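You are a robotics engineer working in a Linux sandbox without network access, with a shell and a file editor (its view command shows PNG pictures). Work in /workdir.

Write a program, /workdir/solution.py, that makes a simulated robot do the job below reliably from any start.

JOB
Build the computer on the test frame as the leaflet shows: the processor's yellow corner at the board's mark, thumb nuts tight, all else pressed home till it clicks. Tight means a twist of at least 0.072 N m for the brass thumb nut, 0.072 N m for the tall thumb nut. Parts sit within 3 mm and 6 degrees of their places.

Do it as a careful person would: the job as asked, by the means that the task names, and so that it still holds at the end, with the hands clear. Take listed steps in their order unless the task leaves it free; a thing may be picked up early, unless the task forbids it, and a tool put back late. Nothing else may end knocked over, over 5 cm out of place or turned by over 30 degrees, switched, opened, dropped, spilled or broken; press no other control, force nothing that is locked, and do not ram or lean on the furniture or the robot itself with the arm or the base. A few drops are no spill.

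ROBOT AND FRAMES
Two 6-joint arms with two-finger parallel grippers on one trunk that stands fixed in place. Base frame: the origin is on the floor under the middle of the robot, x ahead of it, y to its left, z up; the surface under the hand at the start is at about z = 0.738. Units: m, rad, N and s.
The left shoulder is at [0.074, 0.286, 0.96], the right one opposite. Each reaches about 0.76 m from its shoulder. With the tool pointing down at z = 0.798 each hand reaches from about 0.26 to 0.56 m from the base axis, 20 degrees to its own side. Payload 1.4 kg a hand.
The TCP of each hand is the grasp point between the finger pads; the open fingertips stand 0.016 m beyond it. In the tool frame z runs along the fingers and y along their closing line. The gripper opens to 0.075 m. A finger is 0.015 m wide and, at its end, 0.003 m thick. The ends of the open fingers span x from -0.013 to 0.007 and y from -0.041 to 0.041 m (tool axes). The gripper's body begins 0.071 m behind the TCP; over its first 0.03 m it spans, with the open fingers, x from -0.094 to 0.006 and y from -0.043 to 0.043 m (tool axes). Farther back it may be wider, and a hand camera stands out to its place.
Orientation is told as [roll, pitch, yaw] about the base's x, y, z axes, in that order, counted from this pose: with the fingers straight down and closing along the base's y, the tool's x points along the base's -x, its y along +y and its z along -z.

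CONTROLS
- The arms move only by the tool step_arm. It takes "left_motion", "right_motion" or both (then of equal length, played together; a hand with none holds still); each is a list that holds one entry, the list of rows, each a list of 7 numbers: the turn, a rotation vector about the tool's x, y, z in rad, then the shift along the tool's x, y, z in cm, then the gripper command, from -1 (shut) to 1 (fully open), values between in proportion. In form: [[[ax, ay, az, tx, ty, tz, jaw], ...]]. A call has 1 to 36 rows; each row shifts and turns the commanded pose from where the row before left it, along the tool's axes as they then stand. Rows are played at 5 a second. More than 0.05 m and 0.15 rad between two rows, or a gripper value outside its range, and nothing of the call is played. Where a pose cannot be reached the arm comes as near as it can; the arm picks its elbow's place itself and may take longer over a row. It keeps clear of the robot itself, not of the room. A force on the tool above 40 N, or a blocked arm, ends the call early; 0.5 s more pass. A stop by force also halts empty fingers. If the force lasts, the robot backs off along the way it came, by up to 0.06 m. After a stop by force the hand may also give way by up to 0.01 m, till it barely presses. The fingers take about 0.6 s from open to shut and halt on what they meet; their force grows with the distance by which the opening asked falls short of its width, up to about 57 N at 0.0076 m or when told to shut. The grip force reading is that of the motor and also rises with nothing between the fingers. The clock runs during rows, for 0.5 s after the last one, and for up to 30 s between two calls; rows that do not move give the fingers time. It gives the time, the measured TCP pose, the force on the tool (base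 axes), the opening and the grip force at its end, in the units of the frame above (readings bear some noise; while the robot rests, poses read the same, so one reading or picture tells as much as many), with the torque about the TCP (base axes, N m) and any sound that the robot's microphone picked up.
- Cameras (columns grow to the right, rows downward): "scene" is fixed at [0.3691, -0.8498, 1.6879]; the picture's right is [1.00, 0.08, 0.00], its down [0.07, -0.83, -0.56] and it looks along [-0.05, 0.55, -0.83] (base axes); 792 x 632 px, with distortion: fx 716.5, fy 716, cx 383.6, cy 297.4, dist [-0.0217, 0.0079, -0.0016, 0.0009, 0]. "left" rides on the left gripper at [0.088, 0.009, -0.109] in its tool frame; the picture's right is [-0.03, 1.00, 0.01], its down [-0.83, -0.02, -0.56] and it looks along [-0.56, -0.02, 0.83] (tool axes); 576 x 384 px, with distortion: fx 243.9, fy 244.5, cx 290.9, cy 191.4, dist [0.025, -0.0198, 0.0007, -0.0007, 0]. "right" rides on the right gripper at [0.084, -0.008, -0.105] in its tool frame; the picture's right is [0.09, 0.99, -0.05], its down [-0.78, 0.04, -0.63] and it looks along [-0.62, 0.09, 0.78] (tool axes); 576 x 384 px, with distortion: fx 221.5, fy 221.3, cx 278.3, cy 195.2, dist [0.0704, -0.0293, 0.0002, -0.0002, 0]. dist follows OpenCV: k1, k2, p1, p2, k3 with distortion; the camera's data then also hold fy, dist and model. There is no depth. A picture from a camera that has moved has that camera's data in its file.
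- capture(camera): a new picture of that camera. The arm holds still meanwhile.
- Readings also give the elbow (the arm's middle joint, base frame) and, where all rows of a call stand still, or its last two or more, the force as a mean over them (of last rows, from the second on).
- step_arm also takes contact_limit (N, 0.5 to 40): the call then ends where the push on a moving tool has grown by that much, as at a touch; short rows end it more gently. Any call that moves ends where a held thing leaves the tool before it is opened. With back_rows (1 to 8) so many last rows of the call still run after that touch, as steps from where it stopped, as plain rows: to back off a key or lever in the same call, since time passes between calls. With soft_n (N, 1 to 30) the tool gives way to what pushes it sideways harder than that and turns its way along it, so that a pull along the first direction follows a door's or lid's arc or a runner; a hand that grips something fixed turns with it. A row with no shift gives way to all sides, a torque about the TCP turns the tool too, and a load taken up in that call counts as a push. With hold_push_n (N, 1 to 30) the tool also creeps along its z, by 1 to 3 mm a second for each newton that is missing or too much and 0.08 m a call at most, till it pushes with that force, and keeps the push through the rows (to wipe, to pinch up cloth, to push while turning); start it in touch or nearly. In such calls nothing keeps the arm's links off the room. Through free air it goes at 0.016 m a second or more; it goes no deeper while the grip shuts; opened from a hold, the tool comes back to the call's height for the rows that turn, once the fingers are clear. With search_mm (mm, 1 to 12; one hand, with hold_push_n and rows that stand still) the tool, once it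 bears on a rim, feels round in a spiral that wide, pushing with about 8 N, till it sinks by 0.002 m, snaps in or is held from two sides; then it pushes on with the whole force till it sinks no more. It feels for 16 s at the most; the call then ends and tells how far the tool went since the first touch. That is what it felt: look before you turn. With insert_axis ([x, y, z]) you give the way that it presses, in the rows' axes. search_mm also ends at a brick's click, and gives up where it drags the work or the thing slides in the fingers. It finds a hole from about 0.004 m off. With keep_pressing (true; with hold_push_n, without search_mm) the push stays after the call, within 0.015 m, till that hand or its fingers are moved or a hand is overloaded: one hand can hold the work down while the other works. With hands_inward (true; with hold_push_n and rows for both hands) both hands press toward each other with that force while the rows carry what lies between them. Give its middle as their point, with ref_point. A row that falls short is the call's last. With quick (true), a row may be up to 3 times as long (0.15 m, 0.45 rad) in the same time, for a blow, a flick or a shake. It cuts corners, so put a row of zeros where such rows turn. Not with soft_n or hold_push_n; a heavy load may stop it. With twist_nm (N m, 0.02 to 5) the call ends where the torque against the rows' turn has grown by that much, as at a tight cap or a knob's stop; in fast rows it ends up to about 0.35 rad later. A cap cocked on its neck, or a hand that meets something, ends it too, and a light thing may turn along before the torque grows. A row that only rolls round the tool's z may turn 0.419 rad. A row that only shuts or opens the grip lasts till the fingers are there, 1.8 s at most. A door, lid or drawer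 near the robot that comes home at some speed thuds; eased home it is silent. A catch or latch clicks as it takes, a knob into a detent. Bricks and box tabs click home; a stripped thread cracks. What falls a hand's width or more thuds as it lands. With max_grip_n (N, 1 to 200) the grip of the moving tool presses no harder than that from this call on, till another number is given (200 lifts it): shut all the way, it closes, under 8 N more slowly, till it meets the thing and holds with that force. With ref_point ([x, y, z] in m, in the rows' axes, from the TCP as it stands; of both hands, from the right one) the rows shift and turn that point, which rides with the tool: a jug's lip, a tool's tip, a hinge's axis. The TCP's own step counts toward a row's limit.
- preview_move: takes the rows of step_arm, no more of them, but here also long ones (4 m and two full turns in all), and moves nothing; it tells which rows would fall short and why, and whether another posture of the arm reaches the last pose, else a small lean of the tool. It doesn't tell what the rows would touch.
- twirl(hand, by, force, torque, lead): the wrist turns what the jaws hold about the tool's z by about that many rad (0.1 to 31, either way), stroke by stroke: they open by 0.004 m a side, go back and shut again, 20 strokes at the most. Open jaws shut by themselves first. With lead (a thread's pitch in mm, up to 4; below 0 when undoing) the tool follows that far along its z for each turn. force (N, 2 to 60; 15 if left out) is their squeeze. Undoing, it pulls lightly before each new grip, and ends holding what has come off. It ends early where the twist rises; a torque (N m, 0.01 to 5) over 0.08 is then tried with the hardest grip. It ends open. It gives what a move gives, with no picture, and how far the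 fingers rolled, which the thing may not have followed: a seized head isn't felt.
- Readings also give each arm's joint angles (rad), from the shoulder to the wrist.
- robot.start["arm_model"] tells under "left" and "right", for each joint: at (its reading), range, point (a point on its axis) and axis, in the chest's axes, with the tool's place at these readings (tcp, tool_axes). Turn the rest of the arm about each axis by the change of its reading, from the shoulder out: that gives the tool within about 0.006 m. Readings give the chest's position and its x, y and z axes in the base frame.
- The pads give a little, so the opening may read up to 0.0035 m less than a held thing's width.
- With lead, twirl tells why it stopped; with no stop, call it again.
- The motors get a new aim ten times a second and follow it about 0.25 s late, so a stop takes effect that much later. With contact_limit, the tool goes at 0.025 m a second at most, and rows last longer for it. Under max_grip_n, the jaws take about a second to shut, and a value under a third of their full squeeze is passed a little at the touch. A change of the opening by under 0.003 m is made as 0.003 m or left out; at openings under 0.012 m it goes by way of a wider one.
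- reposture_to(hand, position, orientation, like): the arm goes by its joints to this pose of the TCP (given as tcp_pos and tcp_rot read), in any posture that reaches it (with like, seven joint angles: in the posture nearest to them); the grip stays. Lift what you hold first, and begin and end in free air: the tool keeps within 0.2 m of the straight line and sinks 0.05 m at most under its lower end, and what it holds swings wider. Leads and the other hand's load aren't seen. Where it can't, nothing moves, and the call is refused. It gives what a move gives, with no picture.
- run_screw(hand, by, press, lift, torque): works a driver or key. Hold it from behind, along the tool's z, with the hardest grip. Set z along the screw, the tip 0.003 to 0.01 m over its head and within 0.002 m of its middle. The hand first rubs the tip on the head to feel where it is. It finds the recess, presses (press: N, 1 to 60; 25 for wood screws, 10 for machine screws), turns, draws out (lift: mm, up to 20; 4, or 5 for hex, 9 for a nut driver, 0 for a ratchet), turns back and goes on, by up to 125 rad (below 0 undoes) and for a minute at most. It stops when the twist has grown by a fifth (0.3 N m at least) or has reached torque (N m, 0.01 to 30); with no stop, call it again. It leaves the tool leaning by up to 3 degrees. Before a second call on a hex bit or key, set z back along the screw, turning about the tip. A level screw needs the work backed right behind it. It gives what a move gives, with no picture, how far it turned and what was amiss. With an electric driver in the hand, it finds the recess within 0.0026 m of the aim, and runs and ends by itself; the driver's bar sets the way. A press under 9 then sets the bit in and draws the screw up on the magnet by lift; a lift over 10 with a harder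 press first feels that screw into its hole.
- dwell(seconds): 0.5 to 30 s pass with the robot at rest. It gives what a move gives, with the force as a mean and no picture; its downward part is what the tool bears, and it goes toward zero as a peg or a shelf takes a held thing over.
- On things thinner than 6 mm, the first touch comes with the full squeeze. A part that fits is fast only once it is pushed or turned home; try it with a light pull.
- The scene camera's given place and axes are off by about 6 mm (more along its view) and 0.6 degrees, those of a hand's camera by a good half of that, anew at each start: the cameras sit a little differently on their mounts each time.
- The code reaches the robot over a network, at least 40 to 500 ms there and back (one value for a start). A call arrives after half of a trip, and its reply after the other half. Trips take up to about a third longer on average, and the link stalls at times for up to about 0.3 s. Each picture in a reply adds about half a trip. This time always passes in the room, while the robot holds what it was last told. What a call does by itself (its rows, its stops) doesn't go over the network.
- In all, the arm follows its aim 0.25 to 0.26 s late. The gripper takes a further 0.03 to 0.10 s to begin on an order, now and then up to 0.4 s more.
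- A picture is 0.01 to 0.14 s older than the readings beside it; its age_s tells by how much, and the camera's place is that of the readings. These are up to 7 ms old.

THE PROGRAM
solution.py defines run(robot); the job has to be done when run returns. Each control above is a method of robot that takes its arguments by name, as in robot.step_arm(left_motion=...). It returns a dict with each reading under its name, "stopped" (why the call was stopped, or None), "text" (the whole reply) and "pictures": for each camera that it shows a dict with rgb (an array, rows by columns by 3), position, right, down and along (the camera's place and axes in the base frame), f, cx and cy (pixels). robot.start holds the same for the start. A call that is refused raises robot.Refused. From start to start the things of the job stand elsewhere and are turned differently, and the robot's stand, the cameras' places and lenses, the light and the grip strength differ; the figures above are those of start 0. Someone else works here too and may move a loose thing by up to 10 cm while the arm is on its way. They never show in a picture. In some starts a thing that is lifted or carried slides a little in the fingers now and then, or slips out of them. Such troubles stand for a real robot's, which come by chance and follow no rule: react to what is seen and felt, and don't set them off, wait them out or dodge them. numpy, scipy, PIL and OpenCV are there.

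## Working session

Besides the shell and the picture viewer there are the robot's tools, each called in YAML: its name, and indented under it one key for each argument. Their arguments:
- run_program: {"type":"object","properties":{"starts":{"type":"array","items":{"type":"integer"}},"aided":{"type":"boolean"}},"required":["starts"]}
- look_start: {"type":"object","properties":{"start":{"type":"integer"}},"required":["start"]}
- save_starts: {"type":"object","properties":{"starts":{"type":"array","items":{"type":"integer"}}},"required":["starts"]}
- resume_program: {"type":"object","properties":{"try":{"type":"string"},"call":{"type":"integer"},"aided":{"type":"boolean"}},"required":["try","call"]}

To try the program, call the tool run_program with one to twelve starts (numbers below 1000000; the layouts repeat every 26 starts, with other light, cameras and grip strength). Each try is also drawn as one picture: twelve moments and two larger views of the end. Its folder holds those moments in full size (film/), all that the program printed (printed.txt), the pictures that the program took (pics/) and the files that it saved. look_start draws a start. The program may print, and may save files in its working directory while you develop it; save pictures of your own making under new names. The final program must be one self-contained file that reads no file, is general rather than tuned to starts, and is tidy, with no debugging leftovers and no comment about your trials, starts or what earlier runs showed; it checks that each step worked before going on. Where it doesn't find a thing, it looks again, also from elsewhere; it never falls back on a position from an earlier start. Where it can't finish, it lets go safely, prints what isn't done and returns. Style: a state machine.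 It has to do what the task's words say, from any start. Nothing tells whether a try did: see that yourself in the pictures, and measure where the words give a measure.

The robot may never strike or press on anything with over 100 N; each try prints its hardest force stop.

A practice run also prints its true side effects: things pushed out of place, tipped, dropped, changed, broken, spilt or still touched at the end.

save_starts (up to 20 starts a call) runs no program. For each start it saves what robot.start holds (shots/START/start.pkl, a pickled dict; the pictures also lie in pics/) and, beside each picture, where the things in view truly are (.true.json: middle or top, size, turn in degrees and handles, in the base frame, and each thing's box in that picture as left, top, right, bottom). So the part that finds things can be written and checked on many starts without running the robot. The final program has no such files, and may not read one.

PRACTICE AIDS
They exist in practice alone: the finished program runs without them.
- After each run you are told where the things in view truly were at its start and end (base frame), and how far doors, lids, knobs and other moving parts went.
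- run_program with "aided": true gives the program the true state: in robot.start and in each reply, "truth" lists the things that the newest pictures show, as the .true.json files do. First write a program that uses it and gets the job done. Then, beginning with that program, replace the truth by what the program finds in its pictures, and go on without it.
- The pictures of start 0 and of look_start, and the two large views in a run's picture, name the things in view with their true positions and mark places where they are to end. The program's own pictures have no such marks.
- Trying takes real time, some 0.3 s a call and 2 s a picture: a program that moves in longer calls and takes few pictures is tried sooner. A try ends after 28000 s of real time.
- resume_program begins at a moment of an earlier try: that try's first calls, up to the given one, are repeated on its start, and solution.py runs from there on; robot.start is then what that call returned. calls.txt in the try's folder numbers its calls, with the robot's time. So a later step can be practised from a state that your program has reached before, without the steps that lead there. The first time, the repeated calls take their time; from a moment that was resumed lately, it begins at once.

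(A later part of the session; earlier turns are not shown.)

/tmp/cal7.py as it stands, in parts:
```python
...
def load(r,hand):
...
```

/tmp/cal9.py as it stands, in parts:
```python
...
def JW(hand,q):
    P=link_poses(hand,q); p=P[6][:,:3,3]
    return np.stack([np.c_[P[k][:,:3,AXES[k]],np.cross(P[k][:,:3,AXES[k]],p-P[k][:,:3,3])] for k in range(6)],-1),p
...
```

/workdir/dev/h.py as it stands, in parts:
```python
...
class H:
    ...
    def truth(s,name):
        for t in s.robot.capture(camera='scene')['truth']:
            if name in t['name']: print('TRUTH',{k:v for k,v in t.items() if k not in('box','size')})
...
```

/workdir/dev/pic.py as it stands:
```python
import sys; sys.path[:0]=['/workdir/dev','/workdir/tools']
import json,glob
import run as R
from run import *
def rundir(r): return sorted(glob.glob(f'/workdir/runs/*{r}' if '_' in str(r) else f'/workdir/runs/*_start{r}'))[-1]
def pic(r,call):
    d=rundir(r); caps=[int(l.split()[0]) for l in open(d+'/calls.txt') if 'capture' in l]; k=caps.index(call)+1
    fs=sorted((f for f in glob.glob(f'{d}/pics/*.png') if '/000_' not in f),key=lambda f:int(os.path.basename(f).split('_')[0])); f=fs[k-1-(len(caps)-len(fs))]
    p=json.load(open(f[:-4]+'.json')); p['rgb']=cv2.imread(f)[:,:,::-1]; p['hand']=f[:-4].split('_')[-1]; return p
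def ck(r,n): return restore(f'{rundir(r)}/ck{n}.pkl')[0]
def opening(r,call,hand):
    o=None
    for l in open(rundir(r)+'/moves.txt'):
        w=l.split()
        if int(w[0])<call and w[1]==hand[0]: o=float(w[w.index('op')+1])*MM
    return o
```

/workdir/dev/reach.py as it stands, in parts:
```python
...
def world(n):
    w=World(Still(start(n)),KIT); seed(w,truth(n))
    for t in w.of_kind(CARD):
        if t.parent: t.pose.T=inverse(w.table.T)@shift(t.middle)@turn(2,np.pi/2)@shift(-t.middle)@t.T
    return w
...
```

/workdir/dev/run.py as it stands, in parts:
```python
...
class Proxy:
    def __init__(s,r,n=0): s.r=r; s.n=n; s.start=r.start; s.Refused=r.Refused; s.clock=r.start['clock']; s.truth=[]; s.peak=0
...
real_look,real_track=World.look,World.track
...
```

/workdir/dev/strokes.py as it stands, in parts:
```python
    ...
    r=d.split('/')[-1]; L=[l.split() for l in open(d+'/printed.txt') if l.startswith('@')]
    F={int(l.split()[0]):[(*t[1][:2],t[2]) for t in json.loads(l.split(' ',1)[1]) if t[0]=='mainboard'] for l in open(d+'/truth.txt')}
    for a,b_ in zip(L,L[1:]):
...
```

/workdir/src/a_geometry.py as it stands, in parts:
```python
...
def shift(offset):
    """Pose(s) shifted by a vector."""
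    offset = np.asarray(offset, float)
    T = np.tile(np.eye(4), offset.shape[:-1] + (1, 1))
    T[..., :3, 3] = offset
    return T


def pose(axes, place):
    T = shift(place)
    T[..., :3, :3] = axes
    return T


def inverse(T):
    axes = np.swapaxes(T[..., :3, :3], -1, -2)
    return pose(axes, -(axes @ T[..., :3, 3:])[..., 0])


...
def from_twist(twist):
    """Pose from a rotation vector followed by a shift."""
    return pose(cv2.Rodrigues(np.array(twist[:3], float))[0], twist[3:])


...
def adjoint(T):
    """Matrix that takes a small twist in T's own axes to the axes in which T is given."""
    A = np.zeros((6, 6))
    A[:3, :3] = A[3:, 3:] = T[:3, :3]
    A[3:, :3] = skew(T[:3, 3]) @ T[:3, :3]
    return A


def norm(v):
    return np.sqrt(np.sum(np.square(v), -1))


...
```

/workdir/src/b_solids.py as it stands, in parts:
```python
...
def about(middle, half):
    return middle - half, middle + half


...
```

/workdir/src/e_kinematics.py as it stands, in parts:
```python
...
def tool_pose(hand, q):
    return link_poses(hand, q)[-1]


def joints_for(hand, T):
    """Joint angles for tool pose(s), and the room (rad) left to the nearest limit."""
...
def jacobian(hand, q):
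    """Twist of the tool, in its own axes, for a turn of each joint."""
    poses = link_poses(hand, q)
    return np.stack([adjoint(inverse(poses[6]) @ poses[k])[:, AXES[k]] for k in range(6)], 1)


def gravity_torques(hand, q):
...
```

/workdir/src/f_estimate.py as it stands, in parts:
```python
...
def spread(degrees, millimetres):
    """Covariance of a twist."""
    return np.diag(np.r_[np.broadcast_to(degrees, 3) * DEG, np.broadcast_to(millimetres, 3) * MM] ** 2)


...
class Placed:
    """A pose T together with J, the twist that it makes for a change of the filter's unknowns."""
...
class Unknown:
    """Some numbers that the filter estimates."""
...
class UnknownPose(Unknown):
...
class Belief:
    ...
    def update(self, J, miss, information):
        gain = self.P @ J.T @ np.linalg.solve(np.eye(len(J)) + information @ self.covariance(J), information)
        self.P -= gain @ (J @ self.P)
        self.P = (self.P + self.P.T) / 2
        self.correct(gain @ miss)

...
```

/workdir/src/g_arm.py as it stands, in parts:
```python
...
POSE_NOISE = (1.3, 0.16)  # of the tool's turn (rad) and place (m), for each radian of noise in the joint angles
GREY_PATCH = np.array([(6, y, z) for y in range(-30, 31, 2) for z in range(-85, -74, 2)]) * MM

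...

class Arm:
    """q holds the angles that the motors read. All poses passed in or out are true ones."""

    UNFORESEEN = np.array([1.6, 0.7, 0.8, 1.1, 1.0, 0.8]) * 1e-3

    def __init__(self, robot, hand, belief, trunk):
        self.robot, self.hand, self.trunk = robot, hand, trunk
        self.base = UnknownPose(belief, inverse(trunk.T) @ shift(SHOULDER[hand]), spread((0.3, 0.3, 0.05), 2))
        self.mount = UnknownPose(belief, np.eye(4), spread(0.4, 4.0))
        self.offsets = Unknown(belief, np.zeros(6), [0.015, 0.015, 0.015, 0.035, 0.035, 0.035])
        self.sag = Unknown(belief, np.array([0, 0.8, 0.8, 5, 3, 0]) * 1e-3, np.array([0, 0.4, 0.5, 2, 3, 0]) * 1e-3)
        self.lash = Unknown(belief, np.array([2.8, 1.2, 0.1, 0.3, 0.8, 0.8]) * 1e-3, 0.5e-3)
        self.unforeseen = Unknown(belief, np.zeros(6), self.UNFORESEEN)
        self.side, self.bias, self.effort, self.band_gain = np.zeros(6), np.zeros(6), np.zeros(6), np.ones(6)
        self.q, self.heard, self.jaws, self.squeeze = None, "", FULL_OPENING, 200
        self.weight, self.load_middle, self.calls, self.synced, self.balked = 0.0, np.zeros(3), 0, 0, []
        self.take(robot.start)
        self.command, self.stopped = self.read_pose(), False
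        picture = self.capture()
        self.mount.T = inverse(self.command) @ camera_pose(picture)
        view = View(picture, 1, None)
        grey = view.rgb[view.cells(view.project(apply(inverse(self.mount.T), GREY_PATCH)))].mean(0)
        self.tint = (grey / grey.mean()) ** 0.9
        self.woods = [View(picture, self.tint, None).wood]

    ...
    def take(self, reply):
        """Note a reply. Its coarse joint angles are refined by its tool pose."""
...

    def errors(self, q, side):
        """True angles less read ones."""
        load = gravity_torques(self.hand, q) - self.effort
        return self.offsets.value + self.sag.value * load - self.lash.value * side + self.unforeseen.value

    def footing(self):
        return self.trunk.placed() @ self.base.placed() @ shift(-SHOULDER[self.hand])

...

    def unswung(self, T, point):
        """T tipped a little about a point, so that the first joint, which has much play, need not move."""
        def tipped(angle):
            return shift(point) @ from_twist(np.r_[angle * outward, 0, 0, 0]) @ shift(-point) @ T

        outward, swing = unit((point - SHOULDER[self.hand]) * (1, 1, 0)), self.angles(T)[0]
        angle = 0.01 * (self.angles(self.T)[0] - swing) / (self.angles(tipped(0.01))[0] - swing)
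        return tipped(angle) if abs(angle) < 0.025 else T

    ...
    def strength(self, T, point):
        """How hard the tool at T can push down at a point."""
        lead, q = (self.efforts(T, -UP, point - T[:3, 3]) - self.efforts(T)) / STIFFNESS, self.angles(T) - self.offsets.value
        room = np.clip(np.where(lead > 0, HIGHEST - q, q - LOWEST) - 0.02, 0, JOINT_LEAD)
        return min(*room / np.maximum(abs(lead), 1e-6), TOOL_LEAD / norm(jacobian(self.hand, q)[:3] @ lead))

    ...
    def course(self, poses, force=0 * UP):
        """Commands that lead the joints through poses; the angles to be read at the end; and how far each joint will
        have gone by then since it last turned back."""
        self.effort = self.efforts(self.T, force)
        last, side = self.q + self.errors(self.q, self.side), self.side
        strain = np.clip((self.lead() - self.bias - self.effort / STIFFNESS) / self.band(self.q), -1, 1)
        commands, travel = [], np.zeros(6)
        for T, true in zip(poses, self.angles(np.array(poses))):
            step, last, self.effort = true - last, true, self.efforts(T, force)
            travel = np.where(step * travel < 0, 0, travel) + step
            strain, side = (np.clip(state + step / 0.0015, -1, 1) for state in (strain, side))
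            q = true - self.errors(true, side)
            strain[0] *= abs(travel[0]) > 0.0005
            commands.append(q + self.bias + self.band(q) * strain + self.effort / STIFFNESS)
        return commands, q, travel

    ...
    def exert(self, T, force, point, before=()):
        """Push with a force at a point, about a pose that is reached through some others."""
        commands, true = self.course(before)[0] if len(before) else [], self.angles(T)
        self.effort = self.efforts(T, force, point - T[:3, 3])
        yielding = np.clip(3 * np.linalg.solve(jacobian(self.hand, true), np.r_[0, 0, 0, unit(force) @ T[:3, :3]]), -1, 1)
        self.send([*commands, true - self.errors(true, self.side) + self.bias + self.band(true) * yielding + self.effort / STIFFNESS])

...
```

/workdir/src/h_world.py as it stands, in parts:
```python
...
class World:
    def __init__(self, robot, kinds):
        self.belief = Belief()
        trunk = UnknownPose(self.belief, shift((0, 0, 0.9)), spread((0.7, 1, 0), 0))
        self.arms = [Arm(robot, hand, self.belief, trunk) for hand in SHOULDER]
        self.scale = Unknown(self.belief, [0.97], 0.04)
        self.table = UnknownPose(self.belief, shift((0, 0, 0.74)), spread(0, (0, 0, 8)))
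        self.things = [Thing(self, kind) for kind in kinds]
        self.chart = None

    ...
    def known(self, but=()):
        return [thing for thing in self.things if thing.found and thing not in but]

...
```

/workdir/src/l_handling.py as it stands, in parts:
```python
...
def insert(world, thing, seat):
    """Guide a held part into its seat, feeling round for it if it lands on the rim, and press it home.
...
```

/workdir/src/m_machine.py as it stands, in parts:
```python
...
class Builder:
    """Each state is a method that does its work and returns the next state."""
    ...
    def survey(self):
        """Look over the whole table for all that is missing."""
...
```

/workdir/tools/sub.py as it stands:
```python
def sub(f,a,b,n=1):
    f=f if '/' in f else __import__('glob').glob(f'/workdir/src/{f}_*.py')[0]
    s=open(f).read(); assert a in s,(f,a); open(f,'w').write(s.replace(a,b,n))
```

```bash
cd /workdir && cp -r src /tmp/src_070 && cat > /tmp/cal12.py <<'E'
import sys; sys.path[:0]=['/tmp']
from cal9 import *
R=pickle.load(open('/tmp/calall.pkl','rb'))
for ref in (.36,0,-.16),(.3,0,-.1),(.33,-.15,-.14),(.33,-.3,-.14),(.25,-.15,0):
    E=[]
    for r,h,x in R:
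        T=shift(SHOULDER[h]+np.array(ref)*(1,np.sign(SHOULDER[h][1]),1))@DOWN; q=joints_for(h,T)[0]; J,p=JW(h,q[None])
        d=np.linalg.solve(J[0],np.r_[x['r'],x['s']+np.cross(x['r'],p[0]-SHOULDER[h]-(.36,0,-.16))])
        E.append((tool_pose(h,q+d+x['off']+x['sag']*gravity_torques(h,q))-T)[:3,3]*1e3)
    print(ref,np.mean(E,0).round(1),np.std(E,0).round(1))
E
python /tmp/cal12.py; cat dev/mock.py tools/mk.sh tools/st.sh; sed -n 1,40p src/i_motion.py; sed -n 105,179p src/i_motion.py
```

```text
(0.36, 0, -0.16) [-0.4  0.1  0.3] [1.1 0.8 2.1]
(0.3, 0, -0.1) [-0.4  0.2  0.3] [1.  0.8 2. ]
(0.33, -0.15, -0.14) [-0.3  0.9 -0.2] [1.6 4.6 2. ]
(0.33, -0.3, -0.14) [-0.2  1.4 -1.9] [3.1 7.4 2.2]
(0.25, -0.15, 0) [-0.8  1.1 -0.5] [2.  5.5 2. ]
"""kinematic stand-in for the robot: catches Python errors before a real try"""
import sys; sys.path[:0]=['/workdir/dev','/workdir/tools','/workdir']
import run as R
from run import *
from truth import truth,start
from plan import fake_chart
class Mock:
    class Refused(Exception): pass
    def __init__(s,n):
        s.start=dict(start(n)); s.start['truth']=truth(n); s.r=dict(s.start); s.r['text']=''; s.r['stopped']=None
        s.T={h:pose(Rotation.from_euler('xyz',s.r[h+'_tcp_rot']).as_matrix(),s.r[h+'_tcp_pos'])@DOWN for h in SHOULDER}; s.w=None
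    def reply(s,h):
        q,room=joints_for(h,s.T[h])
        if s.w: a=s.w.arms[h=='right']; q=q-a.effort/STIFFNESS; q=np.clip(a.q,q-a.band(q),q+a.band(q))
        s.r[h+'_joint angles']=np.insert(q*JOINT_SIGNS[h]+JOINT_ZEROS,2,0); T=tool_pose(h,q)@DOWN; s.r[h+'_tcp_pos']=T[:3,3]; s.r[h+'_tcp_rot']=Rotation.from_matrix(T[:3,:3]).as_euler('xyz'); return dict(s.r)
    def step_arm(s,**k):
        h='left' if 'left_motion' in k else 'right'
        for r in k[h+'_motion'][0]:
            assert norm(np.array(r[:3]))<(.45 if k.get('quick') else .15) and norm(np.array(r[3:6]))<5; s.T[h]=s.T[h]@from_twist(np.r_[r[:3],np.array(r[3:6])/100]); s.r['clock']+=.2
        s.r['clock']+=.8; s.r[h+'_opening']=(r[6]+1)/2*.075 or .012; return s.reply(h)
    def reposture_to(s,hand,position,orientation,like): s.T[hand]=pose(Rotation.from_euler('xyz',orientation).as_matrix(),position)@DOWN; return s.reply(hand)
    def capture(s,camera): return dict(pictures=s.start['pictures'],truth=[],text='')
if __name__=='__main__':
    import shutil; D='/tmp/mock'+sys.argv[1][:3]; shutil.rmtree(D,True); os.makedirs(D); os.chdir(D); m=Mock(6 if ':' in sys.argv[1] else int(sys.argv[1]))
    if ':' in sys.argv[1]: m.ck_='/workdir/runs/%s/ck%s.pkl'%tuple(sys.argv[1].split(':'))
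    def discover(w,views,things,*a,**k):
        for t in things:
            if not t.parent and t.hint is not None: t.attach(w.table,w.belief.certain(t.hint)); t.weight=1
        if m.w: return
        m.w=w; seed(w,m.start['truth'])
        for t in w.of_kind(CARD):
            if t.parent: t.pose.T=inverse(w.table.T)@shift(t.middle)@turn(2,np.pi/2)@shift(-t.middle)@t.T
        for t in w.things:
            t.evidence[1:]=-999
            if not t.parent and t.kind is STICK: t.attach(w.table,w.belief.certain(shift((.36,.5,w.level))))
    class C(Chart):
        def __init__(s,w,views): fake_chart(w); s.__dict__=w.chart.__dict__; s.__class__=w.chart.__class__
    core.discover=discover; core.Chart.__init__=lambda s,w,v:(fake_chart(w),s.__dict__.update(w.chart.__dict__))[1]; World.see_fingers=lambda *a:None
    core.inspect=core.logged=core.sits=core.clicked=lambda *a:True; World.track=lambda *a,**k:True; core.holding=lambda *a:True
    core.best_guess=lambda w,v,t:(setattr(t,'guesses',[]),discover(w,v,[t]),(1,[]))[2]; core.establish=lambda *a:None
    core.search=lambda *a,**k:type('F',(),dict(quality=1))
    if len(sys.argv)<3: core.trace=lambda *a:None
    import solution; solution.run(m)
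#!/bin/bash
python /workdir/dev/mock.py $1 t 2>&1 | grep "slide \|drag \|Trace\|Error\|:\|END\|stroke . [4-9][0-9]" | cut -c1-110 | tr -s ' ' | uniq -c | tr -s ' ' | sed 's/^ 1 //' | head -14 | tr '\n' '|' | sed "s/^/$1: /"; echo; rm -rf /tmp/mock$1
#!/bin/bash
# stub without nuts that ends after seat $1
cat > /workdir/solution.py <<E
import sys; sys.path[:0]=['/workdir/dev']
from run import *
def run(robot): drive(robot,plan_hook([k for k in [0,5,6,7,10,11,12,13,14,15] if k<=$1]))
E


# ---------------------------------------------------------------------------------------------
# Keeping clear of things, travelling, and choosing from where to look
# ---------------------------------------------------------------------------------------------

TRUNK_BLOCKS = np.array([[(-0.1, -0.455, 0.795), (0.186, 0.455, 0.854)], [(-0.1, -0.08, 0.77), (0.18, 0.08, 1.3)],
                         *[(place - (0.06, 0.06, 0.1), place + (0.06, 0.06, 0.04)) for place in SHOULDER.values()]])
FINGER_ROWS = [(14.7, -5.8, 5.3, 1.3, 1.3), (11, -7.5, 5.3, 1.5, 1.5), (5, -10.6, 5.2, 1.9, 1.9), (-1, -15.3, 5, 2.4, 2.4),
               (-8, -20.6, 4.4, 3.3, 3), (-16, -28.5, 3.8, 4.6, 3.8), (-26, -41, 2, 7.8, 5.7), (-39, -57, 0, 12, 8)]
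HAND_BLOCKS = np.array([[[-50, -42, -43], [8, 42, 16]], [[-98, -48, -210], [8, 48, -43]], [[8, -25, -140], [110, 25, -92]]]) * MM


def hand_balls(arm, opening):
    """Middles and radii of balls that cover a hand, in the tool's axes."""
    balls = [(x, side * (opening / MM / 2 + y), z, radius) for z, x0, x1, y, radius in FINGER_ROWS
             for x in np.linspace(x0, x1, 5) for side in (-1, 1)]
    balls += [(x, y, z, 15) for x in (-84, -58, -33, -8) for y in (-32, 0, 32) for z in (-60, -88) if y or z < -70]
    balls += [(-44, 0, z, 40) for z in (-120, -155, -190)]
    camera = arm.mount.T[:3, 3] / MM + (6, 0, -8)
    balls += [(*camera, 20), (*(camera - (30, 0, 5)), 12), (*(camera - (60, 0, 10)), 12)]
    return np.array(balls) * MM


def forearm(arm, T):
    """The pose of an arm's forearm when its hand is at T, and a block that covers it."""
    return arm.footing().T @ link_poses(arm.hand, arm.angles(T))[2], np.array([[[-0.07, -0.08, -0.05], [0.32, 0.08, 0.13]]])


def part_balls(shape):
    """Points all over the underside and the top of a part's bounding box."""
    counts = np.ceil((shape.high - shape.low) / 0.02).astype(int) + 1
    axes = [np.linspace(*span) for span in zip(shape.low, shape.high, counts)]
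    return np.array([(*point, 0) for point in itertools.product(*axes)])


class Clutter:
    """The table, what else its chart shows, and sets of blocks, each set with its pose."""

    def __init__(self, level, groups, chart=None):
    best, best_spare, best_gap, bulge = None, -np.inf, -np.inf, np.clip(2 - abs(np.linspace(-2, 2, 25)), 0, 1)[:, None]
    for tuck, height in itertools.product((0, 0.07, -0.07, 0.14), world.level + np.array([0, 0.1, 0.14, 0.19, 0.25, 0.32])):
        up, over = lifted(arm, start, height), lifted(arm, goal, height)
        across = arm.pose_at(np.linspace(arm.angles(up), arm.angles(over), 25))
        across = arm.nearest(shift(tuck * bulge * inward(arm, across)) @ across)
        length = norm(np.diff(apply(across, balls[:, :3]), axis=0)).sum(0).max()
        gap = clutter.gap(across, balls).min()
        spare = gap - min(0.025, ends.min() - 0.004 + 0.1 * length)
        if spare > best_spare + 0.001:
            best, best_spare, best_gap = [up, *across[3:-1:3], over] if tuck else [up, over], spare, gap
        if spare >= 0:
            break
    if best_gap < min(0.003, ends.min() - 0.012):
        raise Setback(f"no clear way for the {arm.hand} hand")
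    *way, over = best
    eased = arm.pose_at(arm.angles(over) + np.clip(arm.angles(way[-1]) - arm.angles(over), -0.03, 0.03))
    arm.follow([*straight(start, way[0], 0.025), *way, eased, *straight(over, goal, 0.025), goal])


def park(world, arm):
    """Take a hand out of the way, to its own side."""
    outward = np.sign(SHOULDER[arm.hand][1])
    rest = shift(SHOULDER[arm.hand]) @ turn(2, outward) @ shift((0.22, 0, 0.03)) @ DOWN
    if norm(arm.T[:3, 3] - rest[:3, 3]) > 0.03:
        travel(world, arm, rest)


def make_way(world, arm, goal):
    """Park the other arm if it is anywhere near this one's way to a pose."""
    def shadow(one, angles):
        *_, wrist, _, _, tool = link_poses(one.hand, angles)
        return np.linspace(SHOULDER[one.hand][:2], np.array([wrist, tool])[..., :2, 3], 8).reshape(-1, 2)

    other = world.other(arm)
    if norm(shadow(arm, np.linspace(arm.q, arm.angles(goal), 8))[:, None] - shadow(other, other.q)).min() < 0.27:
        park(world, other)


def go(world, arm, goal):
    make_way(world, arm, goal)
    travel(world, arm, goal)


def hidden(world, thing, eyes):
    """For each of some places, the share of a thing's corners that other things or the hand that holds it hide."""
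    bodies = [(one.shape, one.T) for one in world.known([thing]) if norm(one.middle - thing.middle) < 0.1 + one.shape.radius]
    bodies.append((SHOULDER_BAR, np.eye(4)))
    if isinstance(thing.parent, Arm):
        bodies.append((Shape(finger_solids(thing.parent.opening) + palm_solids(thing.parent.opening)), thing.parent.T))
    corners = apply(raised(thing.T, 0.002), np.array(list(itertools.product(*zip(thing.shape.low, thing.shape.high)))))
    return np.array([np.mean(np.max([shape.cast(apply(inverse(T), eye[None])[0], (corners - eye) @ T[:3, :3])[0]
                                     for shape, T in bodies], 0) > 1.02) for eye in eyes])


def vantage(world, arm, point, distance, preference, thing=None):
    """The cost of the best pose from which a hand's camera has a point, or a thing there, in view; and that pose.

    preference gives the cost of each direction of view."""
    leans = turn(1, -np.arange(-30, 61, 15) * DEG)[:, None] @ turn(0, np.array([0, -0.4, 0.4]))
    hands = (yaws(24)[:, None] @ leans.reshape(-1, 4, 4) @ DOWN).reshape(-1, 4, 4)
    cameras = hands @ arm.mount.T
    directions = cameras[:, :3, :3] @ unit(np.array([0, -0.33, 1]))
    stretches = np.array([1, 1.2, 1.45, 1.75, 2.1])[:, None]
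    poses = shift(point - cameras[:, :3, 3] - distance * stretches[..., None] * directions) @ hands
    angles = arm.angles(poses)
    way = abs(angles - arm.q) @ np.array([0.3, 0.1, 0.1, 0.1, 0.3, 0.1]) + sum(3 * np.exp(-3 * norm(angles - q) ** 2) for q in arm.balked)
    costs = np.where(arm.room(poses) > 0.1, preference(directions) + 2 * (stretches - 1) + way, np.inf).ravel()
    poses, order = poses.reshape(-1, 4, 4), np.argsort(costs)[:np.isfinite(costs).sum()]
    clutter, balls = Clutter.around(world, arm if thing and thing.parent is world.other(arm) else None), load_balls(world, arm)
    clear = (k for batch in np.array_split(order, len(order) // 50 + 1) for k in batch[clutter.gap(poses[batch], balls) > 0.022])
    clear = list(itertools.islice(clear, 150 if thing else 1))
    if not clear:
        return np.inf, None
    costs = costs[clear] + (4 * hidden(world, thing, (poses[clear] @ arm.mount.T)[:, :3, 3]) if thing else 0)
    return costs.min(), poses[clear[costs.argmin()]]
```

```bash
cd /workdir && cat > /tmp/e.py <<'E'
import sys; sys.path[:0]=['/workdir/tools']
from sub import sub
sub('e','''def joints_for(hand, T):
    """Joint angles for tool pose(s), and the room (rad) left to the nearest limit."""''','''def leeway(q):
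    """The room (rad) that joint angles leave to the nearest limit, the stretched elbow being one."""
    return np.minimum(np.minimum(q - LOWEST, HIGHEST - q).min(-1), 0.65 * (0.989 - np.cos(q[..., 2] - STRETCHED)))


def joints_for(hand, T):
    """Joint angles for tool pose(s)."""''')
sub('e','''    cosine = (out ** 2 + up ** 2 - upper ** 2 - fore ** 2) / (2 * upper * fore)
    bend = np.arccos(np.clip(cosine, -1, 1))
''','''    bend = np.arccos(np.clip((out ** 2 + up ** 2 - upper ** 2 - fore ** 2) / (2 * upper * fore), -1, 1))
''')
sub('e','''    elbow = bend - np.arctan2(0.245, 0.06)
    q = np.stack([swing, lift, elbow, pitch - lift - elbow, np.arcsin(np.clip(-M[..., 1, 2], -1, 1)),
                  np.arctan2(M[..., 1, 0], M[..., 1, 1])], -1)
    return q, np.minimum(np.minimum(q - LOWEST, HIGHEST - q).min(-1), 0.65 * (0.989 - cosine))
''','''    elbow = bend + STRETCHED
    return np.stack([swing, lift, elbow, pitch - lift - elbow, np.arcsin(np.clip(-M[..., 1, 2], -1, 1)),
                     np.arctan2(M[..., 1, 0], M[..., 1, 1])], -1)
''')
sub('e','''STIFFNESS = ''','''STRETCHED = -np.arctan2(0.245, 0.06)
STIFFNESS = ''')
E
grep -n "joints_for\|\.room(\|leeway" src/*.py dev/*.py tools/*.py | cut -c1-210
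```

```text
src/e_kinematics.py:31:def joints_for(hand, T):
src/g_arm.py:104:        return joints_for(self.hand, inverse(self.footing().T) @ T)[0]
src/g_arm.py:108:        q, room = joints_for(self.hand, inverse(self.footing().T) @ T)
src/g_arm.py:147:        return joints_for(self.hand, self.command)[0] - self.q
src/g_arm.py:151:        aims, last = [], joints_for(self.hand, self.command)[0]
src/i_motion.py:93:        if abs(back) <= 0.6 * share * rise and arm.room(above) > 0.015:
src/i_motion.py:171:    costs = np.where(arm.room(poses) > 0.1, preference(directions) + 2 * (stretches - 1) + way, np.inf).ravel()
src/j_transfer.py:53:                room = arm.room(raised(hands[p, g], height))
src/j_transfer.py:166:        room = np.minimum(arm.room(hands), arm.room(hands @ shift((0, 0, -ARMS_LENGTH))))
src/j_transfer.py:273:def sliding(world, thing, riders=(), leeway=0.75):
src/j_transfer.py:279:    costs = np.where(far < leeway, far + 1.5 * (far > 0.75), np.inf)
src/j_transfer.py:323:            usable = (arm.room(passage).min(0) > 0.02) & (grips.clutter.gap(passage, balls).min(0) > 0.002)
src/j_transfer.py:328:                best.note = move[:2, 3] * 1e3, behind[merits.argmax()] * 1e3, ledges[merits.argmax()] * 1e3, angle_from_up(-tip[:3, 2]) / DEG, arm.room(best.touch) * 1e3  #DBG
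src/k_finding.py:212:        familiar = enlarged((body >= 0) | (world.chart.room(self.camera[:3, 3] + rays / table[..., None]) > 0.006))
src/k_finding.py:261:    places = places[world.chart.room(places) > 0]
src/l_handling.py:137:        if arm.room(hand) < 0.012:
src/l_handling.py:282:        barred = (arm.room(ways) < 0) + sum(norm(arm.angles(ways) - q) < 0.03 for q in arm.balked)
src/l_handling.py:311:    usable = np.flatnonzero(np.minimum(arm.room(hands), arm.room(raised(hands, 0.04))) > 0.05)
src/l_handling.py:326:    if arm.room(hand) < 0.008:
src/l_handling.py:462:        if not holding(arm, thing) or arm.room(np.array([aim(0), aim(mouth + 0.003)])).min() < 0.008:
src/m_machine.py:203:        if route.taking.min() < np.inf and any(self.can_slide(work, [(thing, seat.T)], leeway) for leeway in (0.75, 4)):
dev/exp.py:48:                if a.room(U)[1]>.05: return U
dev/exp.py:51:        q0,q1=(joints_for(h,inverse(F)@X)[0] for X in (A1,B1))
dev/exp.py:56:        V=[v for v in base0.views(B,h,s.W(k,p)[:3,3],dists,s.boxes,clear=clear) if v[1][2]<down and a.room(v[0])[1]>.1]
dev/mock.py:13:        q,room=joints_for(h,s.T[h])
dev/reach.py:18:                m=(a.room(H)>.02)&np.isfinite(G.own[k])&(abs(H[...,2,1])<slant)
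dev/run.py:35:    if hasattr(a,'command') and P: c=joints_for(a.hand,a.command)[0]; i=lambda v:' '.join('%d'%x for x in (v*1e3).round()); print(P.n,a.hand[0],'q',i(a.q),'| lag',i(c-a.q),'| bias',i(a.bias),'| op
dev/run.py:119:            T=lifted(a,T,w.level+h); T2=T@turn(1,rng.uniform(-.5,.5))@turn(0,rng.uniform(-.4,.4)); T=T2 if a.room(T2)>.05 else T
```

```bash
cd /workdir && sed -i 's/def leeway(q)/def joint_room(q)/' /tmp/e.py && cat >> /tmp/e.py <<'E'
sub('g','''GREY_PATCH =''','''TRIM_PLACE, TRIM_LIMIT = np.array([0.34, 0, -0.14]), 8 * DEG
GREY_PATCH =''')
sub('g','''class Arm:
    """q holds the angles that the motors read. All poses passed in or out are true ones."""
''','''def trim_share(turns):
    """The share of its turns of the joints that the trim brings about."""
    return TRIM_LIMIT / np.maximum(abs(turns).max(-1, keepdims=True), TRIM_LIMIT)


class Arm:
    """q holds the angles that the motors read. All poses passed in or out are true ones.

    The joints are off by offsets, sag and lash. The trim, a shift and tilt of the whole arm, makes up for that at one place
    before the shoulder. It acts through the joints, and so falls short where the arm is stretched out."""
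''')
sub('g','''    def __init__(self, robot, hand, belief, trunk):
        self.robot, self.hand, self.trunk = robot, hand, trunk
        self.base = UnknownPose(belief, inverse(trunk.T) @ shift(SHOULDER[hand]), spread((0.3, 0.3, 0.05), 2))
''','''    def __init__(self, robot, hand, belief):
        self.robot, self.hand, self.trim_axes = robot, hand, shift(SHOULDER[hand] + TRIM_PLACE)
        self.trim = Unknown(belief, [0, -0.016, 0, 0, 0, 0], [0.005, 0.007, 0.012, 0.04, 0.04, 0.04])
''')
sub('g','[0.015, 0.015, 0.015, 0.035, 0.035, 0.035])','[0.015, 0.01, 0.01, 0.045, 0.035, 0.04])')
sub('g','np.array([0, 0.8, 0.8, 5, 3, 0]) * 1e-3, np.array([0, 0.4, 0.5, 2, 3, 0])','np.array([0, 0.7, 0.8, 4.2, 7, 0]) * 1e-3, np.array([0, 0.3, 0.4, 1.5, 2.5, 0])')
sub('g','np.array([2.8, 1.2, 0.1, 0.3, 0.8, 0.8])','np.array([2.6, 1.0, 0.2, 0.3, 1.1, 0.7])')
sub('g','''        self.take(robot.start)
''','''        trimmed = self.placed_at(self.angles(self.trim_axes @ DOWN))
        belief.update(trimmed.T[:3, :3] @ trimmed.J[3:], (self.trim_axes - trimmed.T)[:3, 3], np.eye(3) / (2.5 * MM) ** 2)
        self.take(robot.start)
''')
s=open('/workdir/src/g_arm.py').read()
a,b=s.index('    def errors(self, q, side):'),s.index('    def unswung')
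s=s[:a]+'''    def trim_rates(self, q):
        """The turns of the joints that stand for each unit of the trim."""
        return np.linalg.solve(jacobian(self.hand, q), adjoint(inverse(self.pose_at(q)) @ self.trim_axes))

    def errors(self, q, side):
        """True angles less read ones."""
        load, turns = gravity_torques(self.hand, q) - self.effort, self.trim_rates(q) @ self.trim.value
        return self.offsets.value + self.sag.value * load - self.lash.value * side + self.unforeseen.value + trim_share(turns) * turns

    def placed_at(self, q):
        true, rates = q + self.errors(q, self.side), self.trim_rates(q)
        turns = rates @ self.trim.value
        most, share = abs(turns).argmax(), trim_share(turns)
        rates = share * (rates - np.outer(turns, rates[most]) / turns[most] * (share < 1))
        J = (self.offsets.J + (gravity_torques(self.hand, q) - self.effort)[:, None] * self.sag.J
             - self.side[:, None] * self.lash.J + self.unforeseen.J + rates @ self.trim.J)
        return Placed(self.pose_at(true), jacobian(self.hand, true) @ J)

    def placed(self):
        return self.placed_at(self.q)

    @property
    def T(self):
        return self.pose_at(self.q + self.errors(self.q, self.side))

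    def camera(self):
        return self.placed() @ self.mount.placed()

    def pose_at(self, angles):
        return tool_pose(self.hand, angles)

    def angles(self, T):
        return joints_for(self.hand, T)

    def rough_readings(self, T):
        """About what the motors read at pose(s) T."""
        true = self.angles(T)
        turns = true - self.angles(self.trim_axes @ from_twist(-self.trim.value) @ inverse(self.trim_axes) @ T)
        return true - self.offsets.value - trim_share(turns) * turns

    def readings(self, T, side):
        """Just what the motors read at pose T."""
        true, q = self.angles(T), self.rough_readings(T)
        for _ in range(3):
            q[2] = max(q[2], STRETCHED + 0.1)
            q = true - self.errors(q, side)
        return q

    def room(self, T):
        """The room (rad) that is left to the arm's limits at pose(s) T."""
        return np.minimum(joint_room(self.angles(T)), joint_room(self.rough_readings(T)))

    def nearest(self, T):
        """Pose(s) as close to T as the arm's limits allow."""
        true = self.angles(T)
        errors = true - self.rough_readings(T)
        return self.pose_at(np.clip(true, LOWEST + np.maximum(errors + 0.02, 0), HIGHEST + np.minimum(errors - 0.02, 0)))

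'''+s[b:]
open('/workdir/src/g_arm.py','w').write(s)
sub('g','self.angles(T) - self.offsets.value\n','self.rough_readings(T)\n')
sub('g','joints_for(self.hand, self.command)[0] - self.q','self.angles(self.command) - self.q')
sub('g','[], joints_for(self.hand, self.command)[0]','[], self.angles(self.command)')
sub('g','            q = true - self.errors(true, side)\n            strain','            q = self.readings(T, side)\n            strain')
sub('g','[*commands, true - self.errors(true, self.side) + self.bias','[*commands, self.readings(T, self.side) + self.bias')
sub('h','''        trunk = UnknownPose(self.belief, shift((0, 0, 0.9)), spread((0.7, 1, 0), 0))
        self.arms = [Arm(robot, hand, self.belief, trunk) for hand in SHOULDER]''','''        self.arms = [Arm(robot, hand, self.belief) for hand in SHOULDER]''')
sub('i','arm.footing().T @ link_poses','link_poses')
E
python /tmp/e.py; sed -i 's/q,room=joints_for(h,s.T\[h\])/q=joints_for(h,s.T[h])/' dev/mock.py; sed -i 's/c=joints_for(a.hand,a.command)\[0\]/c=joints_for(a.hand,a.command)/' dev/run.py; sed -n 1,135p src/k_finding.py
```

```text
# ---------------------------------------------------------------------------------------------
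# Finding the parts and the free table
# ---------------------------------------------------------------------------------------------

class Sighting:
    """A place in a view that looks like a part of some kind, lying in the pose `rest`. Where the part is expected,
    a good outline counts even if the colours do not show."""

    def __init__(self, world, view, kind, rest, wobble, expected=False):
        self.view, self.rest, self.wobble = view, rest, wobble
        shape, others, eye = kind.shape.scaled(world.size), world.bodies(view), inverse(view.arm.camera().T)
        self.place, step = apply(rest, shape.middle[None])[0], shape.radius / MM / 8 + 1
        self.extent = np.cov(apply(rest, shape.corners).T)
        doubt = play(rest, shift(self.place), (2 + wobble, 2 + wobble, 6), (step, step, 4))
        pixels = step * MM * view.focal[0] / norm((eye @ rest)[:3, 3])
        self.fit = Fit(view, shape, eye @ rest, doubt, others, [reach for reach in (20, 10, 5) if reach < 2.5 * pixels] + [3, 2])
        self.colour = colour_match(view, shape, self.fit.pose, others) if self.fit.quality > 0.3 else 0
        self.colour = max(self.colour, 0.4) if expected and self.fit.quality > 0.5 else self.colour
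        self.aside = norm(np.cross(apply(self.fit.pose, shape.middle[None]), unit(apply(eye, self.place[None]))))[0]
        self.score = self.fit.quality * self.colour * min(self.fit.length / 50, 1) ** 0.5


def spot(world, view, things, strayed):
    """The likeliest sightings of parts of one kind. One that has strayed may lie on another face, or off its holder."""
    kind, open_pixels = things[0].guise, view.uncovered(world.bodies(view, world.of_kind(TRAY, CARRIER)))
    ground = view.wooden(view.features) | (open_pixels > view.uncovered(world.bodies(view)))
    for perch, count in ({kind.perch: kind.usual_rests} | ({0.0: len(kind.rests)} if strayed else {})).items():
        level = world.level + perch * world.size
        poses = likely_poses(view, view.arm.camera().T, kind, world.size, range(count), level, open_pixels, ground)
        for rest in itertools.islice(poses, (len(things) + 1) * count):
            yield Sighting(world, view, kind, rest, kind.wobble)


def strongest_groups(world, sightings):
    """Yields the sightings that agree on a pose, the best first, and their weight: the likeliest pose of each place."""
    places, extents = np.array([s.place for s in sightings]), np.array([s.extent.ravel() for s in sightings])
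    doubts = np.array([np.trace(world.belief.covariance(world.seen_from(s.view, world.belief.certain(s.rest)).J)[3:, 3:])
                       for s in sightings])
    votes = np.array([sighting.score ** 2 for sighting in sightings])
    while votes.any():
        together = norm(places[:, None] - places) < 0.008 + 2 * np.sqrt(doubts[:, None] + doubts)
        alike = together & (norm(extents[:, None] - extents) < 0.5 * norm(extents)) & (abs(places[:, None, 2] - places[:, 2]) < 0.003)
        weights = np.sqrt(alike @ votes) * (votes > 0)
        yield sorted(itertools.compress(sightings, alike[weights.argmax()] * votes), key=lambda one: -one.score), weights.max()
        votes[together[weights.argmax()]] = 0


def adopt(world, thing, group):
    """Take a group of sightings for a thing. Yields views with fits that agree on the thing's axes."""
    thing.attach(world.table, world.table.placed() @ (inverse(world.table.T) @ group[0].rest))
    tilt = thing.wobble = group[0].wobble
    thing.pose.loosen(thing.play(shift(thing.middle), (tilt, tilt, 20), (60, 60, 0.4 + tilt / 5)))
    thing.evidence[:] = 0
    labels = (thing.lookalikes[:, None] @ thing.kind.turns).reshape(-1, 4, 4)
    for sighting in group:
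        view, angles = sighting.view, norm(to_twist(inverse(thing.T) @ sighting.rest @ labels)[:, :3])
        fit = Fit(view, thing.shape, sighting.fit.pose @ labels[angles.argmin()], thing.play(shift(thing.middle), 2, 4),
                  world.bodies(view, [thing]))
        if angles.min() < 0.4 and fit.quality > 0.35:
            yield view, thing, fit


def confirm(world, thing, views):
    """Settle which way round a newly found thing lies. Returns views with fits that bear it out; none if most deny it."""
    for settled in (False, True):
        seen, denials = [], 0
        for view in views:
            doubt, others = thing.play(shift(thing.middle), 1.5, 3), world.bodies(view, [thing])
            fit = Fit(view, thing.shape, inverse(view.arm.camera().T) @ thing.T, doubt, others)
            if fit.length > 15 and fit.quality > 0.4:
                seen.append((view, thing, fit if settled else world.tell_apart(view, thing, fit, doubt, others)))
            denials += fit.length > 40 and fit.quality < 0.25
    return seen if len(seen) > denials else []


def sightings_of(world, views, things, strayed=False):
    return [sighting for view in views for sighting in spot(world, view, things, strayed) if sighting.score > 0.1]


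def whereabouts(world, views, kind):
    """Roughly where pictures most surely show a part of some kind. None if they show none."""
    group, weight = next(strongest_groups(world, sightings_of(world, views, world.of_kind(kind))), ([], 0))
    return group[0].place if weight > 0.2 else None


def discover(world, views, wanted, strayed=False, near=None):
    """Look in pictures for those of some things that are missing. If they have strayed, they may be off their holders."""
    claims = {}
    for kind in dict.fromkeys(thing.kind for thing in wanted if not thing.parent):
        missing = [thing for thing in wanted if thing.kind is kind and not thing.parent]
        sightings = sightings_of(world, views, missing, strayed and kind.perch > 0)
        sightings = [one for one in sightings if near is None or norm(one.place - near) < 0.13]
        claims |= {thing: group for thing, (group, weight) in zip(missing, strongest_groups(world, sightings)) if weight > 0.2}
    establish(world, views, claims)


def establish(world, views, claims):
    """Give things the poses of their groups of sightings, where the views bear that out. Learn the arms' errors on the way."""
    def measure():
        for view, thing, fit in fits:
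            seen = world.seen_from(view, thing.placed())
            fit.resize(thing.shape)
            J, miss, information = world.reading(seen, fit)
            yield J, miss, blunted(information, play(seen.T, np.eye(4), 0.2, 1))

    fits = [fit for thing, group in claims.items() for fit in adopt(world, thing, group)]
    world.belief.adjust(measure)
    fits = []
    for thing in claims:
        thing.weight = norm([one.score for one in claims[thing]])  #DBG
        confirmed = confirm(world, thing, views)
        fits += confirmed
        thing.parent = thing.parent if confirmed else None
    world.belief.P = world.belief.adjust(measure)
    for thing in claims:
        if thing.kind is PROCESSOR and thing.parent and thing.T[2, 3] > world.level + 0.006 and thing.wobble < 1:
            world.of_kind(CARRIER)[0].attach(world.table, thing.placed() @ world.sized((0, 0, -11.2)))
    lodge(world, world.of_kind(TRAY)[0])


def slot_in(tray, module):
    """Each long slot of the stand takes just one module. One in the outer slot tells which way round the stand is."""
    along, across = module.pose.T[:2, 3]
    module.pose.T = shift((-along, 0, 0)) @ module.pose.T
    module.evidence *= abs(along) < 0.006
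    if sum(rider.kind is MEMORY and abs(rider.pose.T[1, 3] - across) < 0.015 for rider in tray.riders()) > 1:
        module.lose()
    elif abs(across) > 0.031:
        tray.relabel(tray.lookalikes[int(across < 0)])
        tray.evidence[1] = -300


def lodge(world, tray):
```

```bash
cd /workdir && cat > dev/resurvey.py <<'E'
"""resurvey.py RUN... : the survey of recorded runs, afresh"""
import sys; sys.path[:0]=['/workdir/dev']
from pic import *
def resurvey(r):
    d=rundir(r); old=ck(r,2).world; ns=[int(l.split()[0]) for l in open(d+'/ck.txt')]
    caps=[int(l.split()[0]) for l in open(d+'/calls.txt') if 'capture' in l]; mv={int(l.split()[0]):l.split() for l in open(d+'/moves.txt')}
    class Rb:
        Refused=Setback; start=old.arms[0].reply; n=0
        def capture(s,camera): s.n=next(c for c in caps if c>s.n); return dict(text='',pictures={camera:pic(r,s.n)})
    rb=Rb(); b=Builder(rb); w=b.world
    def nxt():
        n=next(c for c in caps if c>rb.n)
        for k in range(rb.n+1,n):
            if k in mv:
                m=mv[k]; arm=w.arms[m[1]=='r']; h=arm.hand; q=np.array(m[3:9],float)/1e3; T=tool_pose(h,q)@DOWN
                arm.take({'text':'',h+'_opening':float(m[m.index('op')+1])*MM,h+'_joint angles':np.insert(q*JOINT_SIGNS[h]+JOINT_ZEROS,2,0),h+'_tcp_pos':T[:3,3],h+'_tcp_rot':Rotation.from_matrix(T[:3,:3]).as_euler('xyz')})
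        return real_look(w,w.arms[pic(r,n)['hand']=='right'])
    total=sum(2<c<=ns[1] for c in caps)
    core.look_over_table=lambda *a:[nxt() for _ in range(min(total,30))]; core.look_round=lambda *a:[nxt() for _ in range(total-30)]
    b.survey(); return b,ck(r,ns[1]),nxt,rb
def errs(w,TR):
    E=[]
    for t in w.known():
        c=[np.array(x[1]) for x in TR if x[0]==t.kind.name]
        if c and t.kind not in (CARRIER,TRAY): E.append(min((t.middle-p for p in c),key=norm))
    E=np.array(E)*1e3; m=np.median(E,0); return '%s scatter %.1f max %.1f'%(m.round(),np.median(norm(E-m)),norm(E-m).max())
if __name__=='__main__':
  for r in sys.argv[1:]:
    b,o,nxt,rb=resurvey(r); w=b.world; TR=[x for l in open(rundir(r)+'/truth.txt') if int(l.split()[0])<=rb.n for x in json.loads(l.split(' ',1)[1])]
    print(r,'size %.3f'%w.size,'missing',[t.kind.name for t in w.things if not t.parent],[t.kind.name for t in o.world.things if not t.parent],'new',errs(w,TR),'old',errs(o.world,TR))
    for a in w.arms: print('    ',(a.offsets.value*1e3).round(),(a.trim.value*1e3).round(),end='')
    print(flush=True)
E
time (python dev/resurvey.py 487 490 477 & python dev/resurvey.py 486 496 493; wait)
```

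```text
486 size 0.995 missing [] [] new [-1.  1.  0.] scatter 0.8 max 1.4 old [ -2. -13.   5.] scatter 7.5 max 17.9
     [ -1.  -0.  -8. -43.   0. -41.] [ -5.  -7.  -0. -11.  -0.   3.]     [-11.   1.  -8.  61.  46.  92.] [ -5. -16.  -7.  15.  -0.   1.]
496 size 0.983 missing [] [] new [-0.  0.  0.] scatter 0.8 max 1.7 old [ 9. 12.  1.] scatter 7.5 max 14.2
     [  2.   7.  -3.   6. -16. -24.] [  4. -14.   1.   4.   1.   5.]     [  4.  13.  -7. -73. -10. -53.] [ -4. -28.   3. -14.  -2.   9.]
493 size 0.943 missing [] [] new [-1. -0. -2.] scatter 0.7 max 6.9 old [-14.  -1.   5.] scatter 0.8 max 6.0
     [  5.   7.  -3.  56. -27.   3.] [  3. -26.   3.  16.   3.   2.]     [-6.  6. -6. 59. 25. 24.] [ -3. -13.  -4.  15.  -2.   2.]Traceback (most recent call last):
  File "/workdir/dev/resurvey.py", line 29, in <module>
    b,o,nxt,rb=resurvey(r); w=b.world; TR=[x for l in open(rundir(r)+'/truth.txt') if int(l.split()[0])<=rb.n for x in json.loads(l.split(' ',1)[1])]
               ~~~~~~~~^^^
  File "/workdir/dev/resurvey.py", line 5, in resurvey
    d=rundir(r); old=ck(r,2).world; ns=[int(l.split()[0]) for l in open(d+'/ck.txt')]
                     ~~^^^^^
  File "/workdir/dev/pic.py", line 10, in ck
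    def ck(r,n): return restore(f'{rundir(r)}/ck{n}.pkl')[0]
                        ~~~~~~~^^^^^^^^^^^^^^^^^^^^^^^^^^
  File "/workdir/dev/run.py", line 51, in restore
    b,s=Un(open(path,'rb')).load()
           ~~~~^^^^^^^^^^^
FileNotFoundError: [Errno 2] No such file or directory: '/workdir/runs/071_start487/ck2.pkl'

real	3m18.406s
user	3m15.362s
sys	0m2.996s
```

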